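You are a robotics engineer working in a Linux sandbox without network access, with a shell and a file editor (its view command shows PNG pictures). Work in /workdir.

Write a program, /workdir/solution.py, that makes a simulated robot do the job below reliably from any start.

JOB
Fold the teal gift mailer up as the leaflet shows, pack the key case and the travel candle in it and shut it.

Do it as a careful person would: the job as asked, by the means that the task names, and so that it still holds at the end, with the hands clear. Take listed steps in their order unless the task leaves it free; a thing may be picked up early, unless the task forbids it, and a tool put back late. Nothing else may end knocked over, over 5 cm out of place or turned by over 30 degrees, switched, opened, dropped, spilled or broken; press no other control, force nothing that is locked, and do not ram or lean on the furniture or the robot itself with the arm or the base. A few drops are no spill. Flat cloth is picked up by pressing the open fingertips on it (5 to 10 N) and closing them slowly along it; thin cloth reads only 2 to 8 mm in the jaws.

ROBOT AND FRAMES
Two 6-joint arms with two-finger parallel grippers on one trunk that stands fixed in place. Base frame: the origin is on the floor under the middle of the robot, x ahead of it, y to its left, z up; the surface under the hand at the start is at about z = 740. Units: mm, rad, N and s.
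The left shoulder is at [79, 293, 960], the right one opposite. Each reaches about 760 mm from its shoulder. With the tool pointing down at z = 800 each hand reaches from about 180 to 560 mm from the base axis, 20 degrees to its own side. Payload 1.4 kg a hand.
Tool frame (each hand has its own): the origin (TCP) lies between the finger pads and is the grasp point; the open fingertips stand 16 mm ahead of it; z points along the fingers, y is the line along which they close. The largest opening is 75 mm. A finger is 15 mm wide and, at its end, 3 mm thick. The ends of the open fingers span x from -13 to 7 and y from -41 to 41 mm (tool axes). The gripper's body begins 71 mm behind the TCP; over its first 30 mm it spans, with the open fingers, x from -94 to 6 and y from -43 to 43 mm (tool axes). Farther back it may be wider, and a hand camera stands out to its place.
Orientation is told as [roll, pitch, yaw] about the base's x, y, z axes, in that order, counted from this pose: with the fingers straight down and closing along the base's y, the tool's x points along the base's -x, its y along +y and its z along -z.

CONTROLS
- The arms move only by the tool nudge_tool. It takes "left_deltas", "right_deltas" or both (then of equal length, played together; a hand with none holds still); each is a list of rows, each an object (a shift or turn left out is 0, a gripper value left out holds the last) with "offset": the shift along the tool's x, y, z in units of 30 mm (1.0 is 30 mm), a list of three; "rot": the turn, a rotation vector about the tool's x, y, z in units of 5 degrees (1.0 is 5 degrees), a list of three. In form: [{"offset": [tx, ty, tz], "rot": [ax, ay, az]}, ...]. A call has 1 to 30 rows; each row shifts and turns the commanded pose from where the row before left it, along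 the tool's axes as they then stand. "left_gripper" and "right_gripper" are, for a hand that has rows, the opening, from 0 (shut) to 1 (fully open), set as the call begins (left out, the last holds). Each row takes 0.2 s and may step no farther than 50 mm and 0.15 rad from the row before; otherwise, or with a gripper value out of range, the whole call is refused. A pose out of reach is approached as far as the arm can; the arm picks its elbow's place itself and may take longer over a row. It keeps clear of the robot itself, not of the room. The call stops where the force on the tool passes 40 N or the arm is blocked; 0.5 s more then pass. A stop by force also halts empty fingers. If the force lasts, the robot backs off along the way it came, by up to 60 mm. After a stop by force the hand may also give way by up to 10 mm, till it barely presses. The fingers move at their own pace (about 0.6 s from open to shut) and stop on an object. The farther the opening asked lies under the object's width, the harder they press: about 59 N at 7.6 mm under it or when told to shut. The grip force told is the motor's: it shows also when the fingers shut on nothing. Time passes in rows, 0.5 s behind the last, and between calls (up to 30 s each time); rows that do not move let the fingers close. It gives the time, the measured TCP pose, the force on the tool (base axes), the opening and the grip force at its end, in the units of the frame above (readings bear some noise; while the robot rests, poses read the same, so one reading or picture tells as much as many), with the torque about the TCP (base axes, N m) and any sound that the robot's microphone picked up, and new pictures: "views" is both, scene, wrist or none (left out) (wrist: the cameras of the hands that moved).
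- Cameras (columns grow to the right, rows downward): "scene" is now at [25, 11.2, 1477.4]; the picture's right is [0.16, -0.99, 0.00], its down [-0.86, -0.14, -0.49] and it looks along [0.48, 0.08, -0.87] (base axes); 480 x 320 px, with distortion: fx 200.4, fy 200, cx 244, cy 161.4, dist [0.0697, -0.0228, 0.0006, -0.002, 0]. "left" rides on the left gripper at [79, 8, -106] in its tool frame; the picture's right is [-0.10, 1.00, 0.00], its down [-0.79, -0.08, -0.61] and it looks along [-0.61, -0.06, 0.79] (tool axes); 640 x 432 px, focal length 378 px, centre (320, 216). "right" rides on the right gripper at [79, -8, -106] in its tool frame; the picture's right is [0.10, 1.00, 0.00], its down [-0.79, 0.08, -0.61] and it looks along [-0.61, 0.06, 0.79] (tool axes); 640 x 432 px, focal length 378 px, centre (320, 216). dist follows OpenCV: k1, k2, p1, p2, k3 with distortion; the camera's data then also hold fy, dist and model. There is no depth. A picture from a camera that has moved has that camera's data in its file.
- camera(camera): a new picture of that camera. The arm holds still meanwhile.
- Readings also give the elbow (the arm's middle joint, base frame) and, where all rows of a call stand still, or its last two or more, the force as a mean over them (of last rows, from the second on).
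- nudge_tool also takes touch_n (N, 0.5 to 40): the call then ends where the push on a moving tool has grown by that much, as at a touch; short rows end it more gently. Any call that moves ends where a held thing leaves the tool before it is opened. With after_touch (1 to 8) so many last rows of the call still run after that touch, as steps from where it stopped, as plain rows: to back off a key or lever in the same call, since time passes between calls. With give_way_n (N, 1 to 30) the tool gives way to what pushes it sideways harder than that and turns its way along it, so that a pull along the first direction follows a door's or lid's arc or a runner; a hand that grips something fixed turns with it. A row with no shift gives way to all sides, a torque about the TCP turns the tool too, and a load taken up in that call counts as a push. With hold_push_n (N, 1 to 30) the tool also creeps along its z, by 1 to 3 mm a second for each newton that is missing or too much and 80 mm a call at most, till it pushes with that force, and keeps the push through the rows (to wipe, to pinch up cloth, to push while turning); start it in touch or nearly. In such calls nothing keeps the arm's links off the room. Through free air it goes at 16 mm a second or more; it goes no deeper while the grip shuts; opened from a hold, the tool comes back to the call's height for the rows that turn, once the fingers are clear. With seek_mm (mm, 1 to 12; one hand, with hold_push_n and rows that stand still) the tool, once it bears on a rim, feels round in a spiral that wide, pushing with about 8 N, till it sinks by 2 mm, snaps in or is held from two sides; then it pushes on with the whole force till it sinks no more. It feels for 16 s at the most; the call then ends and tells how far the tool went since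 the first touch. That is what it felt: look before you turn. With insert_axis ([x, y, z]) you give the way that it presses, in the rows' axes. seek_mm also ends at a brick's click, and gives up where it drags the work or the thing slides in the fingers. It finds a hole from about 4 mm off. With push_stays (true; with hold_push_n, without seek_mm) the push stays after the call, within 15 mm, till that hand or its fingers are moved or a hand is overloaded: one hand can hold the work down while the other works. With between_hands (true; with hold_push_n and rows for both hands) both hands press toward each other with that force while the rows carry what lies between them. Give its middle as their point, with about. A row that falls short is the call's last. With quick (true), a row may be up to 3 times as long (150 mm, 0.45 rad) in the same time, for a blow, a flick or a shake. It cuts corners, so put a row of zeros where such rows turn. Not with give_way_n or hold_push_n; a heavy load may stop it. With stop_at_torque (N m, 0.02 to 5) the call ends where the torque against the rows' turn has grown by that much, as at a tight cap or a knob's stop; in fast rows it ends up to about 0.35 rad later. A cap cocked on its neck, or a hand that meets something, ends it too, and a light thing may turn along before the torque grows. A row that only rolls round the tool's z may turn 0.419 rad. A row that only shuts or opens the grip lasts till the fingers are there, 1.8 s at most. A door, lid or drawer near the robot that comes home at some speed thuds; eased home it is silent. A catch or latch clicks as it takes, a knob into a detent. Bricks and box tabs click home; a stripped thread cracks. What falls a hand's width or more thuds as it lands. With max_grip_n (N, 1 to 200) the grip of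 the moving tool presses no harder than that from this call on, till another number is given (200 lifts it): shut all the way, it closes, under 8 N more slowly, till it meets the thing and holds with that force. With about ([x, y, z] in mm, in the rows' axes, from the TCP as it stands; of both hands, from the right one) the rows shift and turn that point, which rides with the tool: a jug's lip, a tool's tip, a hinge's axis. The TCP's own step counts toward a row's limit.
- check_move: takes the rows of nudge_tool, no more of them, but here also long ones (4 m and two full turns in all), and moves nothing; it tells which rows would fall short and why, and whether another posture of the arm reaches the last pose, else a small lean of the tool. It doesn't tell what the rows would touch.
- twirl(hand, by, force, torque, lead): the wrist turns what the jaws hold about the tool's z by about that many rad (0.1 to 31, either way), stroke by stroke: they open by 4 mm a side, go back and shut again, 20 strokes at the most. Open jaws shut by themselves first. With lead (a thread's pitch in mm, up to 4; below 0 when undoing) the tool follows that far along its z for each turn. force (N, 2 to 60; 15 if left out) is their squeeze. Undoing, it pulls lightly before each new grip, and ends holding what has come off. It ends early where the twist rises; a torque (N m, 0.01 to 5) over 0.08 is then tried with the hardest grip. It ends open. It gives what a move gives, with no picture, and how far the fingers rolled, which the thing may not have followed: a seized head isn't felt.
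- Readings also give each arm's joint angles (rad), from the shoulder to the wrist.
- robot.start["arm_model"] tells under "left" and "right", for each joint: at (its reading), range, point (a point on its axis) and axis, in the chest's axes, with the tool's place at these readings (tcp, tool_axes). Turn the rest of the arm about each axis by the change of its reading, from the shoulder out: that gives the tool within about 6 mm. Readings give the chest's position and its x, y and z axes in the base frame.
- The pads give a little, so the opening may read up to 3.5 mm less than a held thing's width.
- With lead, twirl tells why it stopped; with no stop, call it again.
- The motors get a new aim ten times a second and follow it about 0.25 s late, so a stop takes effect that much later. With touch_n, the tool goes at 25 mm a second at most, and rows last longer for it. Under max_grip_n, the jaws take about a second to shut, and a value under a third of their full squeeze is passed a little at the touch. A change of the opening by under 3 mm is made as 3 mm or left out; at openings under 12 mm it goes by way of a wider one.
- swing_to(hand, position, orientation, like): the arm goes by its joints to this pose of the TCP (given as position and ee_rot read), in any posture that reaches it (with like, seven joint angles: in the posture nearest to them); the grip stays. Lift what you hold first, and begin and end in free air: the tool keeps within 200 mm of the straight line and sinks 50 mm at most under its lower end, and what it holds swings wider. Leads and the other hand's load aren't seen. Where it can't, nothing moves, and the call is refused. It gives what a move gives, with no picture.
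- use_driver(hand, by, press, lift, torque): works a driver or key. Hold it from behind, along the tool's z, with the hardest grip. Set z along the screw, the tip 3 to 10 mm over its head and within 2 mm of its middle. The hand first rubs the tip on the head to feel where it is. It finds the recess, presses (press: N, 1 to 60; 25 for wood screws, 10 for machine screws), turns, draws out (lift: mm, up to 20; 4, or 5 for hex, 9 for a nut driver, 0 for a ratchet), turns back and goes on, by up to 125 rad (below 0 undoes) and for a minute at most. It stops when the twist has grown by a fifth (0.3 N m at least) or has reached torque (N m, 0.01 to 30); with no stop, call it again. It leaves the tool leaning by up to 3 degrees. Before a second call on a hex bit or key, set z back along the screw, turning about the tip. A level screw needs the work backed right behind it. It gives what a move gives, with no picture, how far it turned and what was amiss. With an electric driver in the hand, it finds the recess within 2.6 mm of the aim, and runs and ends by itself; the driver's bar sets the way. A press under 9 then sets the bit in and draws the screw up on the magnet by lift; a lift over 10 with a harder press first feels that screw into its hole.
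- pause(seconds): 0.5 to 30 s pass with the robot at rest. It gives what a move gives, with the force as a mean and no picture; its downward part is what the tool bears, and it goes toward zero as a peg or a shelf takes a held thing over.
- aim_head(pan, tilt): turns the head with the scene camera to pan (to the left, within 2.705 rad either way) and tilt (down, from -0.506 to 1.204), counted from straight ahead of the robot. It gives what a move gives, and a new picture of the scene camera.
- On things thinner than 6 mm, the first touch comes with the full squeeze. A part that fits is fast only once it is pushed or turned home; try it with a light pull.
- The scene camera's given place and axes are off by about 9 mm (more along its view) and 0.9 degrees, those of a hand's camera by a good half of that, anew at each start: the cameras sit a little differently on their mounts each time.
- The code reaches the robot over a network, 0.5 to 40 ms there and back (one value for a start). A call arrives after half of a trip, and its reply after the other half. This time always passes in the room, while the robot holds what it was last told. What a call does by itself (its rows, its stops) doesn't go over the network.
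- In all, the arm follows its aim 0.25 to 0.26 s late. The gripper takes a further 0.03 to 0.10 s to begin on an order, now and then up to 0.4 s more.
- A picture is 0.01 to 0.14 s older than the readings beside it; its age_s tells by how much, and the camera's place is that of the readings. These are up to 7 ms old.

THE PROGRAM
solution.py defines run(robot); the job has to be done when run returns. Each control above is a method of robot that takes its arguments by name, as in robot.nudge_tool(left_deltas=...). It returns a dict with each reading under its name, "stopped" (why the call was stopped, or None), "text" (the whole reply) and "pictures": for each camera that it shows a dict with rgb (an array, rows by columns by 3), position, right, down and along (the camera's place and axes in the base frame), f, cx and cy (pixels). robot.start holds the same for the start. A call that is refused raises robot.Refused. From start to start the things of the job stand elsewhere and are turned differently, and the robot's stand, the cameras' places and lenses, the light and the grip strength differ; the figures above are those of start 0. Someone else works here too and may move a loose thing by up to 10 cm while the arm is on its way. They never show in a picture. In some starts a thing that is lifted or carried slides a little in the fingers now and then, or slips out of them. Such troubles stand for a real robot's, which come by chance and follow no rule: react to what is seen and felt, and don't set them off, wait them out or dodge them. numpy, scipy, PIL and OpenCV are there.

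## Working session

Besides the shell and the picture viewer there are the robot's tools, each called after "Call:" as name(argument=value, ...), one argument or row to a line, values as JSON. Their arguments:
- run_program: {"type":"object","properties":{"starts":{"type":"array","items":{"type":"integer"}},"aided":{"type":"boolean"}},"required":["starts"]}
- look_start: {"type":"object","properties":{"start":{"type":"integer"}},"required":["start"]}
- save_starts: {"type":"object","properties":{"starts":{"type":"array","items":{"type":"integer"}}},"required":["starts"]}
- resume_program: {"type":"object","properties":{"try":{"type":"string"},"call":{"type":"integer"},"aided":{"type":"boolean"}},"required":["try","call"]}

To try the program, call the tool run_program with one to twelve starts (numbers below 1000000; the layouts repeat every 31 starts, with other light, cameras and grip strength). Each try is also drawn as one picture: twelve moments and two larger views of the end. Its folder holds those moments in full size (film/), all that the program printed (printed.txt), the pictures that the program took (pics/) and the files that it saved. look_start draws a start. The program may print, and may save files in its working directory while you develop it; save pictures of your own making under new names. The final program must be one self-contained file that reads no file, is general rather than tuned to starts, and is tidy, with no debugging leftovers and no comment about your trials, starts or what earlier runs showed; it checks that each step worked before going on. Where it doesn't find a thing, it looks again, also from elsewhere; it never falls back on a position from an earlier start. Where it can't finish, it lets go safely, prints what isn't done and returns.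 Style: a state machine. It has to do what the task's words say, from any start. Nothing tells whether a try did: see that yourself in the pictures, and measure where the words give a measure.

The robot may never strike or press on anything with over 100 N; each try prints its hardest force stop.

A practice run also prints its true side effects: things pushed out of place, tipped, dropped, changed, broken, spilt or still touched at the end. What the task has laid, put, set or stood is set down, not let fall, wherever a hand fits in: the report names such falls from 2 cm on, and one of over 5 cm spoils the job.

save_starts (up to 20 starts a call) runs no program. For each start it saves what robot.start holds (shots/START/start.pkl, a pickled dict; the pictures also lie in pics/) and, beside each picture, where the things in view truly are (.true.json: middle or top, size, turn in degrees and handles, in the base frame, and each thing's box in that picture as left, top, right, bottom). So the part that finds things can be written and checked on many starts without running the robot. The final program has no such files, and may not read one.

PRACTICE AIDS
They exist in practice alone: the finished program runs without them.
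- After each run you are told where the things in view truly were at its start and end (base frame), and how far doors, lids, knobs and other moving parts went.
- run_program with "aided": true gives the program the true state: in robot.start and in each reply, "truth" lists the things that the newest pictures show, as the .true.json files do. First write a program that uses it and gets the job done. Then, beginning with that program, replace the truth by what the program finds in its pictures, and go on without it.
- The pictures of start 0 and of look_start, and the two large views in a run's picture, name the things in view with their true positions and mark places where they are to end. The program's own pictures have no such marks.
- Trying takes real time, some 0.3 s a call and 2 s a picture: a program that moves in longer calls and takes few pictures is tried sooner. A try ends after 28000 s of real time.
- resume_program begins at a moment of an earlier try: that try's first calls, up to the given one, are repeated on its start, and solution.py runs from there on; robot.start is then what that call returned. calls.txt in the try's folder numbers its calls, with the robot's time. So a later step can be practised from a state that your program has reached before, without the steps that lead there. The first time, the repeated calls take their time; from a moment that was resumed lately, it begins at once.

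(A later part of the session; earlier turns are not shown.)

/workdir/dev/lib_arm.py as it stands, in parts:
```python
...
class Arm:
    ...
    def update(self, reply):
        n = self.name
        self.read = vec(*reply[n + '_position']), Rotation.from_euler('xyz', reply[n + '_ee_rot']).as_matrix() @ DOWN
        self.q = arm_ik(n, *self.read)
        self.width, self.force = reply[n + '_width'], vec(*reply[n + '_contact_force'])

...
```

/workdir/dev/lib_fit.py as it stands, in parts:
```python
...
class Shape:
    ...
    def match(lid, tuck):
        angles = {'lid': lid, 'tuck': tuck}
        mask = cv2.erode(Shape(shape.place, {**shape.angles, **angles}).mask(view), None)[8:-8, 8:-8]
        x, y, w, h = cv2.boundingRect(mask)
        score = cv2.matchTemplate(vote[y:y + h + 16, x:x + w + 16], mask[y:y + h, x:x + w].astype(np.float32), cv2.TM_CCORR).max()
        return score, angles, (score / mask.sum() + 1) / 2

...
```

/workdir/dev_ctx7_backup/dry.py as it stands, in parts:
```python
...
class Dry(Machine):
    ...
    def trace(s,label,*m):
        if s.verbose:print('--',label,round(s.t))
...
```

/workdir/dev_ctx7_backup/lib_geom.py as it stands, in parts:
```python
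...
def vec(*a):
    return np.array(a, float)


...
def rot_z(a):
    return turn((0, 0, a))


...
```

Call:
run_program(
  starts=[0,1,3,5,7,8,11,14,19,20,21,22],
  aided=true,
)

```text
start 0: the program ran to its end; ended at 667 s after 344 calls; force stops 0; side effects: none; picture: runs/076_start0/film.png
truly, at the start (base frame, mm): teal gift mailer middle [477.0, 52.0, 741.0], turned 150.0 degrees; key case middle [432.0, 386.0, 748.0], turned -79.0 degrees; teal gift mailer inside top [475.0, 48.0, 743.0], turned 150.0 degrees; travel candle middle [519.0, -294.0, 749.0], turned 9.0 degrees; teal gift mailer right wall top middle [346.0, 127.0, 741.0], turned to -0.0 degrees (shut 90.0, open 0.0); teal gift mailer right inner wall middle [318.0, 142.0, 741.0], turned to -0.0 degrees (shut 90.0, open 0.0); teal gift mailer right front ear middle [423.0, 174.0, 741.0], turned to -0.0 degrees (shut 90.0, open 0.0); teal gift mailer right outer wall middle [375.0, 110.0, 741.0], turned to -0.0 degrees (shut 90.0, open 0.0); teal gift mailer right back ear middle [345.0, 36.0, 741.0], turned to 0.0 degrees (shut 90.0, open 0.0); teal gift mailer front wall middle [517.0, 122.0, 741.0], turned to 0.0 degrees (shut 90.0, open 0.0); teal gift mailer back wall middle [437.0, -19.0, 741.0], turned to -0.0 degrees (shut 90.0, open 0.0); teal gift mailer right lid wing middle [312.0, -39.0, 741.0], turned to 0.0 degrees (shut 90.0, open 0.0); teal gift mailer lid middle [398.0, -88.0, 741.0], turned to -0.0 degrees (shut 90.0, open 0.0); teal gift mailer left front ear middle [610.0, 68.0, 741.0], turned to -0.0 degrees (shut 90.0, open 0.0); teal gift mailer left outer wall middle [580.0, -7.0, 741.0], turned to -0.0 degrees (shut 90.0, open 0.0);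 teal gift mailer left back ear middle [531.0, -70.0, 741.0], turned to 0.0 degrees (shut 90.0, open 0.0)
truly, at the end (base frame, mm): key case middle [414.0, 9.0, 751.0], turned 0.0 degrees
truly, parts that move: teal gift mailer right wall top turns from 90 (shut) to 0 (open) degrees: -0 at the start, -0 to 91.6 on the way, 79 at the end; teal gift mailer right inner wall turns from 90 (shut) to 0 (open) degrees: -0 at the start, -0 to 109.4 on the way, 100.2 at the end; teal gift mailer right front ear turns from 90 (shut) to 0 (open) degrees: -0 at the start, -6.6 to 155.8 on the way, 89.5 at the end; teal gift mailer right outer wall turns from 90 (shut) to 0 (open) degrees: -0 at the start, -0.1 to 90.4 on the way, 89.6 at the end; teal gift mailer right back ear turns from 90 (shut) to 0 (open) degrees: 0 at the start, -5.1 to 141.8 on the way, 89.5 at the end; teal gift mailer front wall turns from 90 (shut) to 0 (open) degrees: 0 at the start, 0 to 138 on the way, 89.2 at the end; teal gift mailer back wall turns from 90 (shut) to 0 (open) degrees: -0 at the start, -0 to 138.1 on the way, 91.3 at the end; teal gift mailer right lid wing turns from 90 (shut) to 0 (open) degrees: 0 at the start, -0.7 to 172 on the way, 96.5 at the end
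The mailer is folded, packed and shut.

start 1: the program ran to its end; ended at 702 s after 385 calls; force stops 0; side effects: none; picture: runs/076_start1/film.png
truly, at the start (base frame, mm): teal gift mailer middle [414.0, -82.0, 741.0], turned 76.0 degrees; key case middle [224.0, 152.0, 748.0], turned -25.0 degrees; teal gift mailer inside top [410.0, -81.0, 743.0], turned 76.0 degrees; travel candle middle [228.0, -239.0, 749.0], turned -43.0 degrees; teal gift mailer right lid wing middle [282.0, 52.0, 741.0], turned to 0.0 degrees (shut 90.0, open 0.0); teal gift mailer right back ear middle [363.0, 41.0, 741.0], turned to 0.0 degrees (shut 90.0, open 0.0); teal gift mailer left inner wall middle [369.0, -260.0, 741.0], turned to -0.0 degrees (shut 90.0, open 0.0); teal gift mailer left wall top middle [377.0, -229.0, 741.0], turned to -0.0 degrees (shut 90.0, open 0.0); teal gift mailer left back ear middle [310.0, -167.0, 741.0], turned to 0.0 degrees (shut 90.0, open 0.0); teal gift mailer left outer wall middle [385.0, -197.0, 741.0], turned to -0.0 degrees (shut 90.0, open 0.0); teal gift mailer right wall top middle [451.0, 64.0, 741.0], turned to -0.0 degrees (shut 90.0, open 0.0); teal gift mailer right outer wall middle [443.0, 32.0, 741.0], turned to -0.0 degrees (shut 90.0, open 0.0); teal gift mailer right inner wall middle [458.0, 95.0, 741.0], turned to -0.0 degrees (shut 90.0, open 0.0); teal gift mailer left lid wing middle [234.0, -139.0, 741.0], turned to 0.0 degrees (shut 90.0, open 0.0); teal gift mailer lid middle [258.0, -43.0, 741.0], turned to -0.0 degrees (shut 90.0, open 0.0); teal gift mailer back wall middle [335.0, -63.0, 741.0], turned to -0.0 degrees (shut 90.0, open 0.0)
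truly, at the end (base frame, mm): key case middle [398.0, 9.0, 751.0], turned 1.0 degrees
truly, parts that move: teal gift mailer right lid wing turns from 90 (shut) to 0 (open) degrees: 0 at the start, -0.5 to 166.2 on the way, 92.9 at the end; teal gift mailer right back ear turns from 90 (shut) to 0 (open) degrees: 0 at the start, -4.3 to 139.2 on the way, 89.5 at the end; teal gift mailer left inner wall turns from 90 (shut) to 0 (open) degrees: -0 at the start, -0 to 109.1 on the way, 98.8 at the end; teal gift mailer left wall top turns from 90 (shut) to 0 (open) degrees: -0 at the start, -0 to 99.4 on the way, 80.4 at the end; teal gift mailer left back ear turns from 90 (shut) to 0 (open) degrees: 0 at the start, -1.2 to 145.1 on the way, 89.5 at the end; teal gift mailer left outer wall turns from 90 (shut) to 0 (open) degrees: -0 at the start, -0 to 90.4 on the way, 89.6 at the end; teal gift mailer right wall top turns from 90 (shut) to 0 (open) degrees: -0 at the start, -0 to 93.1 on the way, 79.1 at the end; teal gift mailer right outer wall turns from 90 (shut) to 0 (open) degrees: -0 at the start, -0 to 90.5 on the way, 89.6 at the end
The mailer is folded, packed and shut.

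start 3: the program ran to its end; ended at 693 s after 357 calls; force stops 0; side effects: none; picture: runs/076_start3/film.png
truly, at the start (base frame, mm): teal gift mailer middle [376.0, -16.0, 741.0], turned -82.0 degrees; key case middle [475.0, 291.0, 748.0], turned -176.0 degrees; teal gift mailer inside top [380.0, -15.0, 743.0], turned -82.0 degrees; travel candle middle [473.0, -322.0, 749.0], turned -135.0 degrees; teal gift mailer left outer wall middle [359.0, 101.0, 741.0], turned to -0.0 degrees (shut 90.0, open 0.0); teal gift mailer left wall top middle [354.0, 133.0, 741.0], turned to -0.0 degrees (shut 90.0, open 0.0); teal gift mailer left front ear middle [282.0, 79.0, 741.0], turned to -0.0 degrees (shut 90.0, open 0.0); teal gift mailer left inner wall middle [349.0, 165.0, 741.0], turned to -0.0 degrees (shut 90.0, open 0.0); teal gift mailer left back ear middle [439.0, 102.0, 741.0], turned to 0.0 degrees (shut 90.0, open 0.0); teal gift mailer front wall middle [296.0, -28.0, 741.0], turned to 0.0 degrees (shut 90.0, open 0.0); teal gift mailer back wall middle [456.0, -4.0, 741.0], turned to -0.0 degrees (shut 90.0, open 0.0); teal gift mailer left lid wing middle [520.0, 105.0, 741.0], turned to 0.0 degrees (shut 90.0, open 0.0); teal gift mailer lid middle [535.0, 7.0, 741.0], turned to -0.0 degrees (shut 90.0, open 0.0); teal gift mailer right front ear middle [313.0, -134.0, 741.0], turned to -0.0 degrees (shut 90.0, open 0.0); teal gift mailer right outer wall middle [393.0, -133.0, 741.0], turned to -0.0 degrees (shut 90.0, open 0.0); teal gift mailer right back ear middle [470.0, -111.0, 741.0], turned to 0.0 degrees (shut 90.0, open 0.0)
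truly, at the end (base frame, mm): key case middle [398.0, 7.0, 751.0], turned -179.0 degrees; teal gift mailer right wall top middle [397.0, -111.0, 801.0], turned to 78.8 degrees (shut 90.0, open 0.0)
truly, parts that move: teal gift mailer left outer wall turns from 90 (shut) to 0 (open) degrees: -0 at the start, -0 to 90.5 on the way, 89.7 at the end; teal gift mailer left wall top turns from 90 (shut) to 0 (open) degrees: -0 at the start, -0 to 99.3 on the way, 80.9 at the end; teal gift mailer left front ear turns from 90 (shut) to 0 (open) degrees: -0 at the start, -8.4 to 151.3 on the way, 89.5 at the end; teal gift mailer left inner wall turns from 90 (shut) to 0 (open) degrees: -0 at the start, -0 to 109.2 on the way, 98.3 at the end; teal gift mailer left back ear turns from 90 (shut) to 0 (open) degrees: 0 at the start, -1.2 to 146.2 on the way, 89.5 at the end; teal gift mailer front wall turns from 90 (shut) to 0 (open) degrees: 0 at the start, 0 to 138.9 on the way, 89.2 at the end; teal gift mailer back wall turns from 90 (shut) to 0 (open) degrees: -0 at the start, -0 to 137.8 on the way, 91.3 at the end; teal gift mailer left lid wing turns from 90 (shut) to 0 (open) degrees: 0 at the start, -0.6 to 172 on the way, 96.7 at the end
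The mailer is folded, packed and shut.

start 5: the program ran to its end; ended at 756 s after 398 calls; force stops 0; side effects: none; picture: runs/076_start5/film.png
truly, at the start (base frame, mm): teal gift mailer middle [488.0, -92.0, 741.0], turned 20.0 degrees; key case middle [609.0, 182.0, 748.0], turned -150.0 degrees; teal gift mailer inside top [486.0, -88.0, 743.0], turned 20.0 degrees; travel candle middle [504.0, -325.0, 749.0], turned 161.0 degrees; teal gift mailer tuck flap middle [408.0, 130.0, 741.0], turned to -0.0 degrees (shut 90.0, open 0.0); teal gift mailer left front ear middle [413.0, -203.0, 741.0], turned to -0.0 degrees (shut 90.0, open 0.0); teal gift mailer left inner wall middle [315.0, -154.0, 741.0], turned to -0.0 degrees (shut 90.0, open 0.0)
truly, at the end (base frame, mm): key case middle [398.0, 5.0, 751.0], turned 180.0 degrees; teal gift mailer right wall top middle [400.0, -110.0, 801.0], turned to 78.8 degrees (shut 90.0, open 0.0)
truly, parts that move: teal gift mailer tuck flap turns from 90 (shut) to 0 (open) degrees: -0 at the start, -0 to 128.1 on the way, 88.1 at the end; teal gift mailer left front ear turns from 90 (shut) to 0 (open) degrees: -0 at the start, -7.4 to 149.5 on the way, 89.4 at the end; teal gift mailer left inner wall turns from 90 (shut) to 0 (open) degrees: -0 at the start, -0 to 109.5 on the way, 97.5 at the end; teal gift mailer left wall top turns from 90 (shut) to 0 (open) degrees: -0 at the start, -0.1 to 99.3 on the way, 81.8 at the end; teal gift mailer left outer wall turns from 90 (shut) to 0 (open) degrees: -0 at the start, -0 to 90.6 on the way, 89.6 at the end; teal gift mailer front wall turns from 90 (shut) to 0 (open) degrees: 0 at the start, 0 to 138.4 on the way, 89.2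 at the end; teal gift mailer left back ear turns from 90 (shut) to 0 (open) degrees: 0 at the start, -1.1 to 148.9 on the way, 89.5 at the end; teal gift mailer lid turns from 90 (shut) to 0 (open) degrees: -0 at the start, -7.7 to 91.5 on the way, 91.4 at the end
rolling in the right wall: stopped in row 3 (right hand): the arm was blocked; the commanded pose is now the measured one
The mailer is folded, packed and shut.

start 7: the program ran to its end; ended at 483 s after 222 calls; force stops 0; side effects: none; picture: runs/076_start7/film.png
truly, at the start (base frame, mm): teal gift mailer middle [544.0, -1.0, 741.0], turned 107.0 degrees; key case middle [541.0, 363.0, 748.0], turned -64.0 degrees; teal gift mailer inside top [540.0, -2.0, 743.0], turned 107.0 degrees; travel candle middle [458.0, -224.0, 749.0], turned 131.0 degrees; teal gift mailer left lid wing middle [419.0, -142.0, 741.0], turned to 0.0 degrees (shut 90.0, open 0.0); teal gift mailer right inner wall middle [490.0, 174.0, 741.0], turned to -0.0 degrees (shut 90.0, open 0.0)
truly, at the end (base frame, mm): teal gift mailer middle [435.0, 4.0, 741.0], turned -89.0 degrees; key case middle [541.0, 363.0, 748.0], turned -64.0 degrees; teal gift mailer inside top [439.0, 4.0, 743.0], turned -89.0 degrees; travel candle middle [405.0, -390.0, 749.0], turned 131.0 degrees; teal gift mailer left inner wall middle [432.0, 187.0, 743.0], turned to 0.0 degrees (shut 90.0, open 0.0); teal gift mailer left wall top middle [432.0, 155.0, 742.0], turned to -0.1 degrees (shut 90.0, open 0.0)
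truly, parts that move: teal gift mailer left lid wing turns from 90 (shut) to 0 (open) degrees: 0 at the start, -0.6 to 1.3 on the way, 1.3 at the end; teal gift mailer right inner wall turns from 90 (shut) to 0 (open) degrees: -0 at the start, -0 to 109.5 on the way, 101.8 at the end; teal gift mailer right wall top turns from 90 (shut) to 0 (open) degrees: -0 at the start, -0 to 88.7 on the way, 77.3 at the end; teal gift mailer left back ear turns from 90 (shut) to 0 (open) degrees: 0 at the start, -1.1 to 140.8 on the way, 81.7 at the end; teal gift mailer right outer wall turns from 90 (shut) to 0 (open) degrees: -0 at the start, -0.1 to 90.5 on the way, 89.6 at the end; teal gift mailer right back ear turns from 90 (shut) to 0 (open) degrees: 0 at the start, -4.5 to 146.6 on the way, 89.4 at the end; teal gift mailer tuck flap turns from 90 (shut) to 0 (open) degrees: -0 at the start, -0 to 2 on the way, 1.3 at the end; teal gift mailer left inner wall turns from 90 (shut) to 0 (open) degrees: -0 at the start, -0 to -0 on the way, 0 at the end
rolling in the right wall: the side wall is not locked
rolling in the right wall: the side wall is not locked
rolling in the right wall: the side wall is not locked
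rolling in the right wall: the side wall is not locked
Not done: rolling in the right wall; rolling in the left wall; packing the candle and the key case; folding the lid's left wing; folding the lid's right wing; folding the tuck flap; shutting the lid

start 8: the program ran to its end; ended at 669 s after 340 calls; force stops 0; side effects: none; picture: runs/076_start8/film.png
truly, at the start (base frame, mm): teal gift mailer middle [348.0, -123.0, 741.0], turned 126.0 degrees; key case middle [248.0, 161.0, 748.0], turned -124.0 degrees; teal gift mailer inside top [345.0, -126.0, 743.0], turned 126.0 degrees; travel candle middle [397.0, -487.0, 749.0], turned 107.0 degrees; teal gift mailer right wall top middle [260.0, -1.0, 741.0], turned to -0.0 degrees (shut 90.0, open 0.0); teal gift mailer right inner wall middle [241.0, 25.0, 741.0], turned to -0.0 degrees (shut 90.0, open 0.0); teal gift mailer right outer wall middle [279.0, -28.0, 741.0], turned to -0.0 degrees (shut 90.0, open 0.0); teal gift mailer right front ear middle [349.0, 10.0, 741.0], turned to -0.0 degrees (shut 90.0, open 0.0); teal gift mailer right back ear middle [221.0, -83.0, 741.0], turned to 0.0 degrees (shut 90.0, open 0.0); teal gift mailer left lid wing middle [275.0, -297.0, 741.0], turned to 0.0 degrees (shut 90.0, open 0.0); teal gift mailer front wall middle [413.0, -76.0, 741.0], turned to 0.0 degrees (shut 90.0, open 0.0); teal gift mailer left back ear middle [346.0, -257.0, 741.0], turned to 0.0 degrees (shut 90.0, open 0.0); teal gift mailer back wall middle [282.0, -171.0, 741.0], turned to -0.0 degrees (shut 90.0, open 0.0); teal gift mailer right lid wing middle [160.0, -138.0, 741.0], turned to 0.0 degrees (shut 90.0, open 0.0); teal gift mailer left inner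 wall middle [455.0, -271.0, 741.0], turned to -0.0 degrees (shut 90.0, open 0.0); teal gift mailer left wall top middle [436.0, -245.0, 741.0], turned to -0.0 degrees (shut 90.0, open 0.0)
truly, at the end (base frame, mm): key case middle [405.0, 9.0, 751.0], turned -180.0 degrees
truly, parts that move: teal gift mailer right wall top turns from 90 (shut) to 0 (open) degrees: -0 at the start, -0 to 90.9 on the way, 79.1 at the end; teal gift mailer right inner wall turns from 90 (shut) to 0 (open) degrees: -0 at the start, -0 to 108.8 on the way, 100.1 at the end; teal gift mailer right outer wall turns from 90 (shut) to 0 (open) degrees: -0 at the start, -0 to 90.6 on the way, 89.6 at the end; teal gift mailer right front ear turns from 90 (shut) to 0 (open) degrees: -0 at the start, -6.5 to 150 on the way, 89.5 at the end; teal gift mailer right back ear turns from 90 (shut) to 0 (open) degrees: 0 at the start, -3.9 to 142.3 on the way, 89.5 at the end; teal gift mailer left lid wing turns from 90 (shut) to 0 (open) degrees: 0 at the start, -0.3 to 172 on the way, 96.4 at the end; teal gift mailer front wall turns from 90 (shut) to 0 (open) degrees: 0 at the start, 0 to 138 on the way, 89.2 at the end; teal gift mailer left back ear turns from 90 (shut) to 0 (open) degrees: 0 at the start, -1.2 to 145.1 on the way, 89.5 at the end
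The mailer is folded, packed and shut.

start 11: the program ran to its end; ended at 694 s after 358 calls; force stops 0; side effects: none; picture: runs/076_start11/film.png
truly, at the start (base frame, mm): teal gift mailer middle [430.0, -62.0, 741.0], turned -91.0 degrees; key case middle [496.0, 262.0, 748.0], turned -178.0 degrees; teal gift mailer inside top [434.0, -62.0, 743.0], turned -91.0 degrees; travel candle middle [567.0, -264.0, 749.0], turned -3.0 degrees; teal gift mailer right inner wall middle [425.0, -245.0, 741.0], turned to -0.0 degrees (shut 90.0, open 0.0); teal gift mailer right wall top middle [426.0, -213.0, 741.0], turned to -0.0 degrees (shut 90.0, open 0.0); teal gift mailer right front ear middle [348.0, -167.0, 741.0], turned to -0.0 degrees (shut 90.0, open 0.0); teal gift mailer left inner wall middle [434.0, 121.0, 741.0], turned to -0.0 degrees (shut 90.0, open 0.0); teal gift mailer right outer wall middle [427.0, -180.0, 741.0], turned to -0.0 degrees (shut 90.0, open 0.0)
truly, at the end (base frame, mm): key case middle [401.0, 4.0, 751.0], turned 180.0 degrees
truly, parts that move: teal gift mailer right inner wall turns from 90 (shut) to 0 (open) degrees: -0 at the start, -0 to 109.3 on the way, 98.3 at the end; teal gift mailer right wall top turns from 90 (shut) to 0 (open) degrees: -0 at the start, -0.1 to 94.9 on the way, 80.9 at the end; teal gift mailer right front ear turns from 90 (shut) to 0 (open) degrees: -0 at the start, -10 to 152.1 on the way, 89.4 at the end; teal gift mailer left inner wall turns from 90 (shut) to 0 (open) degrees: -0 at the start, -0 to 108.7 on the way, 98.7 at the end; teal gift mailer right outer wall turns from 90 (shut) to 0 (open) degrees: -0 at the start, -0 to 90.4 on the way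, 89.6 at the end; teal gift mailer right back ear turns from 90 (shut) to 0 (open) degrees: 0 at the start, -5 to 143.8 on the way, 89.4 at the end; teal gift mailer left wall top turns from 90 (shut) to 0 (open) degrees: -0 at the start, -0 to 98.3 on the way, 80.5 at the end; teal gift mailer right lid wing turns from 90 (shut) to 0 (open) degrees: 0 at the start, -0.6 to 169.9 on the way, 95.2 at the end
The mailer is folded, packed and shut.

start 14: the program ran to its end; ended at 653 s after 338 calls; force stops 0; side effects: none; picture: runs/076_start14/film.png
truly, at the start (base frame, mm): teal gift mailer middle [461.0, 108.0, 741.0], turned -147.0 degrees; key case middle [483.0, 328.0, 748.0], turned 23.0 degrees; teal gift mailer inside top [463.0, 105.0, 743.0], turned -147.0 degrees; travel candle middle [394.0, -219.0, 749.0], turned -4.0 degrees; teal gift mailer right inner wall middle [308.0, 7.0, 741.0], turned to -0.0 degrees (shut 90.0, open 0.0); teal gift mailer right wall top middle [335.0, 25.0, 741.0], turned to -0.0 degrees (shut 90.0, open 0.0); teal gift mailer right back ear middle [415.0, -18.0, 741.0], turned to 0.0 degrees (shut 90.0, open 0.0); teal gift mailer right outer wall middle [362.0, 43.0, 741.0], turned to -0.0 degrees (shut 90.0, open 0.0); teal gift mailer right lid wing middle [467.0, -80.0, 741.0], turned to 0.0 degrees (shut 90.0, open 0.0); teal gift mailer right front ear middle [328.0, 115.0, 741.0], turned to -0.0 degrees (shut 90.0, open 0.0); teal gift mailer back wall middle [506.0, 40.0, 741.0], turned to -0.0 degrees (shut 90.0, open 0.0); teal gift mailer lid middle [549.0, -26.0, 741.0], turned to -0.0 degrees (shut 90.0, open 0.0); teal gift mailer tuck flap middle [591.0, -89.0, 741.0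], turned to -0.0 degrees (shut 90.0, open 0.0); teal gift mailer front wall middle [417.0, 175.0, 741.0], turned to 0.0 degrees (shut 90.0, open 0.0); teal gift mailer left back ear middle [595.0, 101.0, 741.0], turned to 0.0 degrees (shut 90.0, open 0.0); teal gift mailer left lid wing middle [632.0, 28.0, 741.0], turned to 0.0 degrees (shut 90.0, open 0.0)
truly, at the end (base frame, mm): key case middle [405.0, 4.0, 751.0], turned -1.0 degrees; teal gift mailer right wall top middle [405.0, -112.0, 801.0], turned to 79.0 degrees (shut 90.0, open 0.0)
truly, parts that move: teal gift mailer right inner wall turns from 90 (shut) to 0 (open) degrees: -0 at the start, -0 to 108.4 on the way, 100.2 at the end; teal gift mailer right wall top turns from 90 (shut) to 0 (open) degrees: -0 at the start, -0 to 93.5 on the way, 79 at the end; teal gift mailer right back ear turns from 90 (shut) to 0 (open) degrees: 0 at the start, -4.2 to 145.4 on the way, 89.5 at the end; teal gift mailer right outer wall turns from 90 (shut) to 0 (open) degrees: -0 at the start, -0 to 90.5 on the way, 89.6 at the end; teal gift mailer right lid wing turns from 90 (shut) to 0 (open) degrees: 0 at the start, -0.4 to 171.2 on the way, 95.8 at the end; teal gift mailer right front ear turns from 90 (shut) to 0 (open) degrees: -0 at the start, -6.1 to 151.8 on the way, 89.4 at the end; teal gift mailer back wall turns from 90 (shut) to 0 (open) degrees: -0 at the start, -0 to 137.5 on the way, 91.3 at the end; teal gift mailer lid turns from 90 (shut) to 0 (open) degrees: -0 at the start, -8.2 to 91.4 on the way, 91.4 at the end
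The mailer is folded, packed and shut.

start 19: the program ran to its end; ended at 733 s after 429 calls; force stops 0; side effects: none; picture: runs/076_start19/film.png
truly, at the start (base frame, mm): teal gift mailer middle [397.0, -67.0, 741.0], turned -107.0 degrees; key case middle [350.0, 156.0, 748.0], turned 95.0 degrees; teal gift mailer inside top [400.0, -68.0, 743.0], turned -107.0 degrees; travel candle middle [213.0, -180.0, 749.0], turned -44.0 degrees; teal gift mailer left front ear middle [351.0, 59.0, 741.0], turned to -0.0 degrees (shut 90.0, open 0.0); teal gift mailer right front ear middle [290.0, -147.0, 741.0], turned to -0.0 degrees (shut 90.0, open 0.0); teal gift mailer right wall top middle [354.0, -211.0, 741.0], turned to -0.0 degrees (shut 90.0, open 0.0); teal gift mailer right outer wall middle [363.0, -180.0, 741.0], turned to -0.0 degrees (shut 90.0, open 0.0); teal gift mailer right inner wall middle [345.0, -242.0, 741.0], turned to -0.0 degrees (shut 90.0, open 0.0); teal gift mailer left wall top middle [439.0, 78.0, 741.0], turned to -0.0 degrees (shut 90.0, open 0.0); teal gift mailer left outer wall middle [430.0, 46.0, 741.0], turned to -0.0 degrees (shut 90.0, open 0.0); teal gift mailer left inner wall middle [449.0, 109.0, 741.0], turned to -0.0 degrees (shut 90.0, open 0.0); teal gift mailer front wall middle [319.0, -44.0, 741.0], turned to 0.0 degrees (shut 90.0, open 0.0); teal gift mailer right back ear middle [442.0, -192.0, 741.0], turned to 0.0 degrees (shut 90.0, open 0.0); teal gift mailer left back ear middle [503.0, 14.0, 741.0], turned to 0.0 degrees (shut 90.0, open 0.0); teal gift mailer back wall middle [474.0, -90.0, 741.0], turned to -0.0 degrees (shut 90.0, open 0.0)
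truly, at the end (base frame, mm): key case middle [402.0, 12.0, 751.0], turned -179.0 degrees
truly, parts that move: teal gift mailer left front ear turns from 90 (shut) to 0 (open) degrees: -0 at the start, -5.7 to 147.7 on the way, 89.4 at the end; teal gift mailer right front ear turns from 90 (shut) to 0 (open) degrees: -0 at the start, -5.7 to 149.2 on the way, 89.5 at the end; teal gift mailer right wall top turns from 90 (shut) to 0 (open) degrees: -0 at the start, -0 to 89.3 on the way, 78.8 at the end; teal gift mailer right outer wall turns from 90 (shut) to 0 (open) degrees: -0 at the start, -0.1 to 90.5 on the way, 89.6 at the end; teal gift mailer right inner wall turns from 90 (shut) to 0 (open) degrees: -0 at the start, -0 to 107.2 on the way, 100.4 at the end; teal gift mailer left wall top turns from 90 (shut) to 0 (open) degrees: -0 at the start, -0 to 99.2 on the way, 81.5 at the end; teal gift mailer left outer wall turns from 90 (shut) to 0 (open) degrees: -0 at the start, -0 to 90.4 on the way, 89.6 at the end; teal gift mailer left inner wall turns from 90 (shut) to 0 (open) degrees: -0 at the start, -0 to 108.2 on the way, 97.7 at the end
moving the items out of the way: the travel candle has been moved
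The mailer is folded, packed and shut.

start 20: the program ran to its end; ended at 684 s after 354 calls; force stops 0; side effects: none; picture: runs/076_start20/film.png
truly, at the start (base frame, mm): teal gift mailer middle [420.0, -180.0, 741.0], turned -25.0 degrees; key case middle [422.0, 357.0, 748.0], turned -34.0 degrees; teal gift mailer inside top [421.0, -176.0, 743.0], turned -25.0 degrees; travel candle middle [521.0, -372.0, 749.0], turned -1.0 degrees; teal gift mailer front wall middle [386.0, -253.0, 741.0], turned to 0.0 degrees (shut 90.0, open 0.0); teal gift mailer right front ear middle [483.0, -297.0, 741.0], turned to -0.0 degrees (shut 90.0, open 0.0); teal gift mailer left front ear middle [289.0, -206.0, 741.0], turned to -0.0 degrees (shut 90.0, open 0.0)
truly, at the end (base frame, mm): teal gift mailer middle [396.0, -24.0, 741.0], turned -90.0 degrees; key case middle [395.0, 4.0, 751.0], turned 0.0 degrees
truly, parts that move: teal gift mailer front wall turns from 90 (shut) to 0 (open) degrees: 0 at the start, 0 to 138.7 on the way, 89.2 at the end; teal gift mailer right front ear turns from 90 (shut) to 0 (open) degrees: -0 at the start, -8.2 to 148 on the way, 89.4 at the end; teal gift mailer left front ear turns from 90 (shut) to 0 (open) degrees: -0 at the start, -8.2 to 151.9 on the way, 89.5 at the end; teal gift mailer right outer wall turns from 90 (shut) to 0 (open) degrees: -0 at the start, -0.1 to 90.5 on the way, 89.6 at the end; teal gift mailer left outer wall turns from 90 (shut) to 0 (open) degrees: -0 at the start, -0 to 90.4 on the way, 89.6 at the end; teal gift mailer right wall top turns from 90 (shut) to 0 (open) degrees: -0 at the start, -0.1 to 92.8 on the way, 79.6 at the end; teal gift mailer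 right inner wall turns from 90 (shut) to 0 (open) degrees: -0 at the start, -0 to 107.4 on the way, 99.6 at the end; teal gift mailer left wall top turns from 90 (shut) to 0 (open) degrees: -0 at the start, -0 to 99.3 on the way, 80.5 at the end
The mailer is folded, packed and shut.

start 21: the program ran to its end; ended at 705 s after 359 calls; force stops 0; side effects: none; picture: runs/076_start21/film.png
truly, at the start (base frame, mm): teal gift mailer middle [431.0, -227.0, 741.0], turned 85.0 degrees; key case middle [420.0, 171.0, 748.0], turned 92.0 degrees; teal gift mailer inside top [427.0, -226.0, 743.0], turned 85.0 degrees; travel candle middle [278.0, -389.0, 749.0], turned 53.0 degrees; teal gift mailer left back ear middle [342.0, -326.0, 741.0], turned to 0.0 degrees (shut 90.0, open 0.0); teal gift mailer left lid wing middle [262.0, -310.0, 741.0], turned to 0.0 degrees (shut 90.0, open 0.0); teal gift mailer back wall middle [350.0, -219.0, 741.0], turned to -0.0 degrees (shut 90.0, open 0.0); teal gift mailer left outer wall middle [420.0, -344.0, 741.0], turned to -0.0 degrees (shut 90.0, open 0.0); teal gift mailer left wall top middle [417.0, -377.0, 741.0], turned to -0.0 degrees (shut 90.0, open 0.0); teal gift mailer lid middle [271.0, -212.0, 741.0], turned to -0.0 degrees (shut 90.0, open 0.0); teal gift mailer left inner wall middle [414.0, -409.0, 741.0], turned to -0.0 degrees (shut 90.0, open 0.0); teal gift mailer tuck flap middle [196.0, -205.0, 741.0], turned to -0.0 degrees (shut 90.0, open 0.0); teal gift mailer left front ear middle [500.0, -341.0, 741.0], turned to -0.0 degrees (shut 90.0, open 0.0); teal gift mailer front wall middle [511.0, -234.0, 741.0], turned to 0.0 degrees (shut 90.0, open 0.0); teal gift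 mailer right back ear middle [362.0, -112.0, 741.0], turned to 0.0 degrees (shut 90.0, open 0.0); teal gift mailer right lid wing middle [280.0, -114.0, 741.0], turned to 0.0 degrees (shut 90.0, open 0.0)
truly, at the end (base frame, mm): key case middle [391.0, 9.0, 751.0], turned -180.0 degrees; teal gift mailer right wall top middle [393.0, -103.0, 801.0], turned to 79.0 degrees (shut 90.0, open 0.0)
truly, parts that move: teal gift mailer left back ear turns from 90 (shut) to 0 (open) degrees: 0 at the start, -1.1 to 145.5 on the way, 89.5 at the end; teal gift mailer left lid wing turns from 90 (shut) to 0 (open) degrees: 0 at the start, -0.7 to 171.7 on the way, 95.9 at the end; teal gift mailer back wall turns from 90 (shut) to 0 (open) degrees: -0 at the start, -0 to 137.8 on the way, 91.3 at the end; teal gift mailer left outer wall turns from 90 (shut) to 0 (open) degrees: -0 at the start, -0 to 90.4 on the way, 89.6 at the end; teal gift mailer left wall top turns from 90 (shut) to 0 (open) degrees: -0 at the start, -0 to 99.2 on the way, 81.2 at the end; teal gift mailer lid turns from 90 (shut) to 0 (open) degrees: -0 at the start, -6.9 to 91.4 on the way, 91.4 at the end; teal gift mailer left inner wall turns from 90 (shut) to 0 (open) degrees: -0 at the start, -0 to 107.1 on the way, 98 at the end; teal gift mailer tuck flap turns from 90 (shut) to 0 (open) degrees: -0 at the start, -0 to 131.9 on the way, 88.2 at the end
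packing the candle and the key case: the key case is no longer where it was seen
The mailer is folded, packed and shut.

start 22: the program ran to its end; ended at 677 s after 348 calls; force stops 0; side effects: none; picture: runs/076_start22/film.png
truly, at the start (base frame, mm): teal gift mailer middle [536.0, -111.0, 741.0], turned 125.0 degrees; key case middle [554.0, 137.0, 748.0], turned 115.0 degrees; teal gift mailer inside top [533.0, -114.0, 743.0], turned 125.0 degrees; travel candle middle [564.0, -412.0, 749.0], turned 74.0 degrees; teal gift mailer tuck flap middle [344.0, -249.0, 741.0], turned to -0.0 degrees (shut 90.0, open 0.0); teal gift mailer left lid wing middle [462.0, -285.0, 741.0], turned to 0.0 degrees (shut 90.0, open 0.0)
truly, at the end (base frame, mm): key case middle [406.0, 3.0, 751.0], turned 179.0 degrees; teal gift mailer right wall top middle [400.0, -109.0, 801.0], turned to 79.3 degrees (shut 90.0, open 0.0)
truly, parts that move: teal gift mailer tuck flap turns from 90 (shut) to 0 (open) degrees: -0 at the start, -0 to 128.5 on the way, 88.2 at the end; teal gift mailer left lid wing turns from 90 (shut) to 0 (open) degrees: 0 at the start, -1.1 to 170.5 on the way, 95.3 at the end; teal gift mailer lid turns from 90 (shut) to 0 (open) degrees: -0 at the start, -7.5 to 91.4 on the way, 91.4 at the end; teal gift mailer left back ear turns from 90 (shut) to 0 (open) degrees: 0 at the start, -1.1 to 145.4 on the way, 89.5 at the end; teal gift mailer back wall turns from 90 (shut) to 0 (open) degrees: -0 at the start, -0 to 138.1 on the way, 91.3 at the end; teal gift mailer right lid wing turns from 90 (shut) to 0 (open) degrees: 0 at the start, -0.9 to 171.4 on the way, 95.8 at the end; teal gift mailer left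 outer wall turns from 90 (shut) to 0 (open) degrees: -0 at the start, -0 to 90.4 on the way, 89.6 at the end; teal gift mailer right back ear turns from 90 (shut) to 0 (open) degrees: 0 at the start, -5.1 to 140 on the way, 89.5 at the end
The mailer is folded, packed and shut.
```

```bash
cd /workdir
cp -r dev dev_076; F='s/(feL|feR|beL|beR)=[-0-9]+ ?//g'; awk '/== .* right_wall/{c++} c>=1' runs/076_start7/trace.txt | sed -E "$F" | cut -c1-150 | head -52; echo; awk '/== .* right_wall/{c++} c==1' runs/076_start5/trace.txt | sed -E "$F" | cut -c1-150 | tail -14
```

```text
== 134 right_wall
136 325s fit [425.9   0.5 -90.8] 0.86 fr=77 ba=68 | [432.6   0.2 -91. ] 
143 340s under [-27.1 200.5  16.1] fr=77 ba=68 oR=8 tR=5 iR=4 | [432.6   0.4 -90.9] 
144 344s upright fr=77 ba=68 oR=76 tR=7 iR=6 | [432.6   0.4 -90.9] 
145 345s let go fr=77 ba=68 oR=34 | [432.6   0.4 -90.9] 
147 348s fit [426.5   0.5 -90.7] 0.98 66 35 oR=34 | [432.7   0.3 -91. ] 
151 355s round lid [92.3 67.  97.2] [92.7 67.  95.7] ba=68 oR=34 | [432.6   0.2 -91. ] 
152 358s pinched 2.60 ba=68 | [432.7   0.2 -91. ] 
153 361s lid held [ 48.6  69.2 102.7] fr=77 ba=90 | [432.3  -0.3 -90.6] 
154 364s nudged [-60.5  52.2  49.2] fr=88 ba=91 oR=34 | [432.2  -0.2 -90.7] 
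155 366s free fr=82 ba=91 oR=34 | [432.2  -0.2 -90.7] 
157 371s upright ba=91 oR=88 tR=5 iR=4 | [432.3   0.  -90.9] 
158 373s rolled [-17.2  46.3  91.9] fr=82 oR=90 tR=45 iR=14 | [432.3   0.1 -90.9] 
159 375s rolled [-16.6  42.2  58.6] fr=82 ba=91 oR=86 tR=86 iR=17 | [432.4   0.  -91. ] 
160 376s down [-16.6  43.8  48. ] fr=82 ba=91 oR=87 tR=82 iR=34 | [432.4   0.  -91. ] 
161 377s closing [-14.   44.   38.5] 48.10 fr=82 ba=91 oR=88 tR=87 iR=39 | [432.3  -0.2 -90.8] 
162 379s closing [-11.3  48.8  29.6] 42.00 fr=83 ba=91 oR=89 tR=88 iR=49 | [432.3  -0.2 -90.8] 
163 380s closing [-10.1  58.   27.2] 32.20 fr=83 ba=91 oR=90 tR=89 iR=60 | [432.4   0.3 -90.5] 
165 383s closing [-9.2 74.2 25.9] 16.50 fr=82 ba=91 oR=89 tR=76 iR=94 | [432.3   0.  -90.1] 
166 384s roll 7 [-8.8 73.9 26. ] 17.40 fr=82 ba=90 oR=90 tR=74 iR=97 | [432.7  -0.2 -89.9] 
167 386s roll 11 [-9.  76.1 24.8] 17.10 fr=82 ba=90 oR=90 tR=69 iR=105 | [432.7  -0.2 -89.9] 
169 388s roll 14 [-9.1 78.1 22.8] 17.10 fr=82 ba=90 oR=90 tR=70 iR=110 | [432.7   0.  -89.9] 
170 389s roll 17 [-10.   79.6  19.3] 18.00 fr=82 ba=90 oR=90 tR=76 iR=105 | [432.7   0.  -89.9] 
171 391s roll 20 [-10.   80.1  19. ] 19.40 fr=82 ba=90 oR=90 tR=76 iR=104 | [432.7   0.  -89.9] 
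173 394s roll 12 [-20.1  78.2   7.1] 15.40 fr=82 ba=90 li=2 oR=90 tR=76 iR=104 | [431.6   0.5 -90.4] 
174 397s roll 19 [-20.3  78.    6.9] 19.10 fr=82 ba=90 li=2 oR=90 tR=78 iR=103 | [432.2   2.3 -91. ] 
175 399s out ba=90 li=2 oR=90 tR=77 iR=102 | [431.7   3.1 -91.1] 
176 400s open ba=90 oR=90 tR=77 iR=102 | [431.7   3.1 -91.1] 
177 402s away fr=82 ba=90 oR=90 tR=77 iR=102 | [431.7   3.  -91.1] 
179 405s fit [425.2   3.  -90.8] 0.93 89 88 oR=90 tR=77 iR=102 | [432.    3.  -91.2] 
180 409s pressed [-11.5  84.5  61.4] fr=82 ba=90 oR=90 tR=77 iR=102 | [435.3   4.  -88.9] 
183 413s fit [429.    4.1 -88.4] 0.95 82 89 oR=90 tR=77 iR=102 | [435.    4.3 -88.8] 
FAIL 183 the side wall is not locked
== 189 right_wall
190 424s fit [429.    4.1 -88.4] 0.96 82 89 99  | [435.   4. -89.] 
191 429s pressed [-13.   84.   61.7] fr=82 ba=83 oR=90 tR=77 iR=102 | [435.3   4.  -88.9] 
194 433s fit [428.9   4.2 -88.5] 0.95 82 89 oR=90 tR=77 iR=102 | [435.    4.3 -88.8] 
FAIL 194 the side wall is not locked
== 200 right_wall
201 444s fit [428.8   4.1 -88.4] 0.95 82 89 99  | [435.   4. -89.] 
202 448s pressed [-11.3  84.5  61.6] fr=82 ba=83 oR=90 tR=77 iR=102 | [435.3   4.  -88.9] 
205 453s fit [429.    4.1 -88.4] 0.95 82 89 oR=90 tR=77 iR=102 | [435.    4.3 -88.8] 
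FAIL 205 the side wall is not locked
== 211 right_wall
212 463s fit [428.9   4.1 -88.4] 0.96 82 89 99  | [435.   4. -89.] 
213 468s pressed [-10.8  84.1  61.7] fr=82 ba=83 oR=90 tR=77 iR=102 | [435.3   4.  -88.9] 
216 472s fit [429.    4.1 -88.4] 0.95 82 89 oR=90 tR=77 iR=102 | [435.    4.3 -88.8] 
FAIL 216 the side wall is not locked

177 399s free fr=83 ba=89 oR=34 | [418.2  -0.8 -90. ] 
179 404s upright ba=89 oR=88 tR=5 iR=4 | [417.8  -1.  -89.9] 
180 406s rolled [-17.7  45.3  89.8] fr=83 ba=89 oR=90 tR=49 iR=14 | [417.7  -1.  -89.9] 
181 407s rolled [-17.   42.9  57.4] fr=82 ba=89 oR=86 tR=87 iR=18 | [417.7  -1.  -89.9] 
182 409s down [-17.3  44.7  44.1] fr=83 ba=89 oR=88 tR=89 iR=33 | [417.7  -1.  -89.9] 
183 410s closing [-13.4  44.6  36.1] 48.00 fr=83 ba=89 oR=88 tR=90 iR=39 | [417.7  -1.  -89.9] 
184 411s closing [-10.4  48.3  28.4] 42.10 fr=84 ba=89 oR=90 tR=91 iR=48 | [417.6  -0.7 -89.7] 
185 413s closing [-9.3 57.5 24.6] 32.40 fr=84 ba=89 oR=90 tR=92 iR=60 | [417.7  -0.2 -89.9] 
187 415s closing [-9.1 72.7 24.8] 16.00 fr=83 ba=90 oR=89 tR=76 iR=96 | [417.7   0.  -89.9] 1
188 416s roll 7 [-8.5 73.3 25.5] 16.80 fr=83 ba=89 oR=90 tR=72 iR=99 | [417.7  -0.7 -89.2] 1
189 418s roll 11 [-9.4 77.5 20.8] 15.20 fr=83 ba=88 li=2 oR=90 tR=72 iR=108 | [417.7   0.3 -89.2] 
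190 420s roll 14 [-9.6 78.1 19.8] 16.40 fr=83 ba=88 li=2 oR=90 tR=78 iR=102 | [417.7   0.3 -89.2] 
   SOUND 191 heard: click
FAIL 191 stopped in row 3 (right hand): the arm was blocked; the commanded pose is now the measured one
```

```bash
cd /workdir; cat > dev/report.py <<'E'
# python3 dev/report.py RUN : end states and item places of all starts of a run
import sys,glob,re
RUN=sys.argv[1]
exec(open('/workdir/dev/dry.py').read())
for d in sorted(glob.glob(f'/workdir/runs/{RUN}_start*'),key=lambda d:int(d.split('start')[1])):
    L,P=pickle.load(open(d+'/log.pkl','rb'));T=open(d+'/trace.txt').read().split('\n');last={};rel={}
    for e in L:
        tr={t['name']:t for t in e['reply'].get('truth') or []};last.update(tr)
        for k in('travel candle','key case'):
            if k in tr and 'teal gift mailer' in tr:
                box=tr['teal gift mailer'];rel[k]=(vec(*tr[k]['centre'])-box['centre'])@rot_z(box['yaw']+90)
    a={n[17:]:t['now'] for n,t in last.items() if 'now' in t}
    tips=[re.search(r'\[(.*?)\]',t)[1].split()[0] for t in T if re.match(r'\d+ \d+s down \[',t) and int(t.split()[0])>min([int(x.split()[1]) for x in T if x.endswith(' pack')]+[9999])]
    beak=[re.findall(r'(?:li|tu)=(\d+)',t) for t in T if 'beak 58' in t or 'beak 59' in t or 'tuck let go' in t]
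    clicks=[T[i+1].split()[3] for i,t in enumerate(T) if 'click' in t and 'roll' in T[i+1]]
    print(d.split('start')[1],*(f"{k[0]}={v[0]:.0f},{v[1]:.0f}" for k,v in rel.items()),'tips',*tips,'| lid',a.get('lid'),'tuck',a.get('tuck flap'),'wings',a.get('left lid wing'),a.get('right lid wing'),'beak',*('/'.join(b) for b in beak),'click@',*clicks,'fails',sum(t.startswith('FAIL') for t in T))
E
python3 dev/report.py 076
```

```text
0 t=0,-29 k=4,29 tips 2.4 3.5 | lid 91.4 tuck 88.2 wings 93.3 96.5 beak 60/123 68/104 click@ 12 14 fails 0
1 t=-3,-30 k=-2,27 tips 2.2 1.8 | lid 91.4 tuck 88.2 wings 91.4 92.9 beak 61/122 69/104 click@ 17 20 fails 0
3 t=-1,-26 k=1,32 tips 2.5 2.7 | lid 91.4 tuck 88.2 wings 96.7 95.9 beak 59/129 67/105 click@ 20 19 fails 0
5 t=-2,-26 k=-2,30 tips 2.9 2. | lid 91.4 tuck 88.1 wings 95.5 96.6 beak 57/128 66/105 click@ 14 20 fails 1
7 t=-37,-393 k=112,357 tips | lid 0.6 tuck 1.3 wings 1.3 0.2 beak click@ fails 4
8 t=-8,-30 k=-1,30 tips 2. 2.5 | lid 91.4 tuck 88.2 wings 96.4 95.3 beak 64/119 69/104 click@ 20 20 fails 0
11 t=-4,-29 k=-1,28 tips 2.6 1. | lid 91.4 tuck 88.2 wings 96.5 95.2 beak 57/128 65/105 click@ 12 17 fails 0
14 t=-1,-27 k=0,31 tips 2.6 2.4 | lid 91.4 tuck 88.2 wings 95.7 95.8 beak 58/127 66/105 click@ 20 17 fails 0
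19 t=-1,-27 k=5,29 tips 2.1 5.8 | lid 91.4 tuck 88.1 wings 96.7 94.3 beak 63/124 72/103 click@ 19 20 fails 1
20 t=-5,-28 k=-1,28 tips 1.5 3. | lid 91.4 tuck 88.1 wings 96.1 93.6 beak 60/121 68/104 click@ 20 17 fails 0
21 t=1,-28 k=-2,27 tips 3.3 3.3 | lid 91.4 tuck 88.2 wings 95.9 93.6 beak 57/132 67/105 click@ 17 14 fails 1
22 t=-1,-31 k=5,27 tips 1.8 2.4 | lid 91.4 tuck 88.2 wings 95.3 95.8 beak 56/128 67/105 click@ 12 17 fails 0
```

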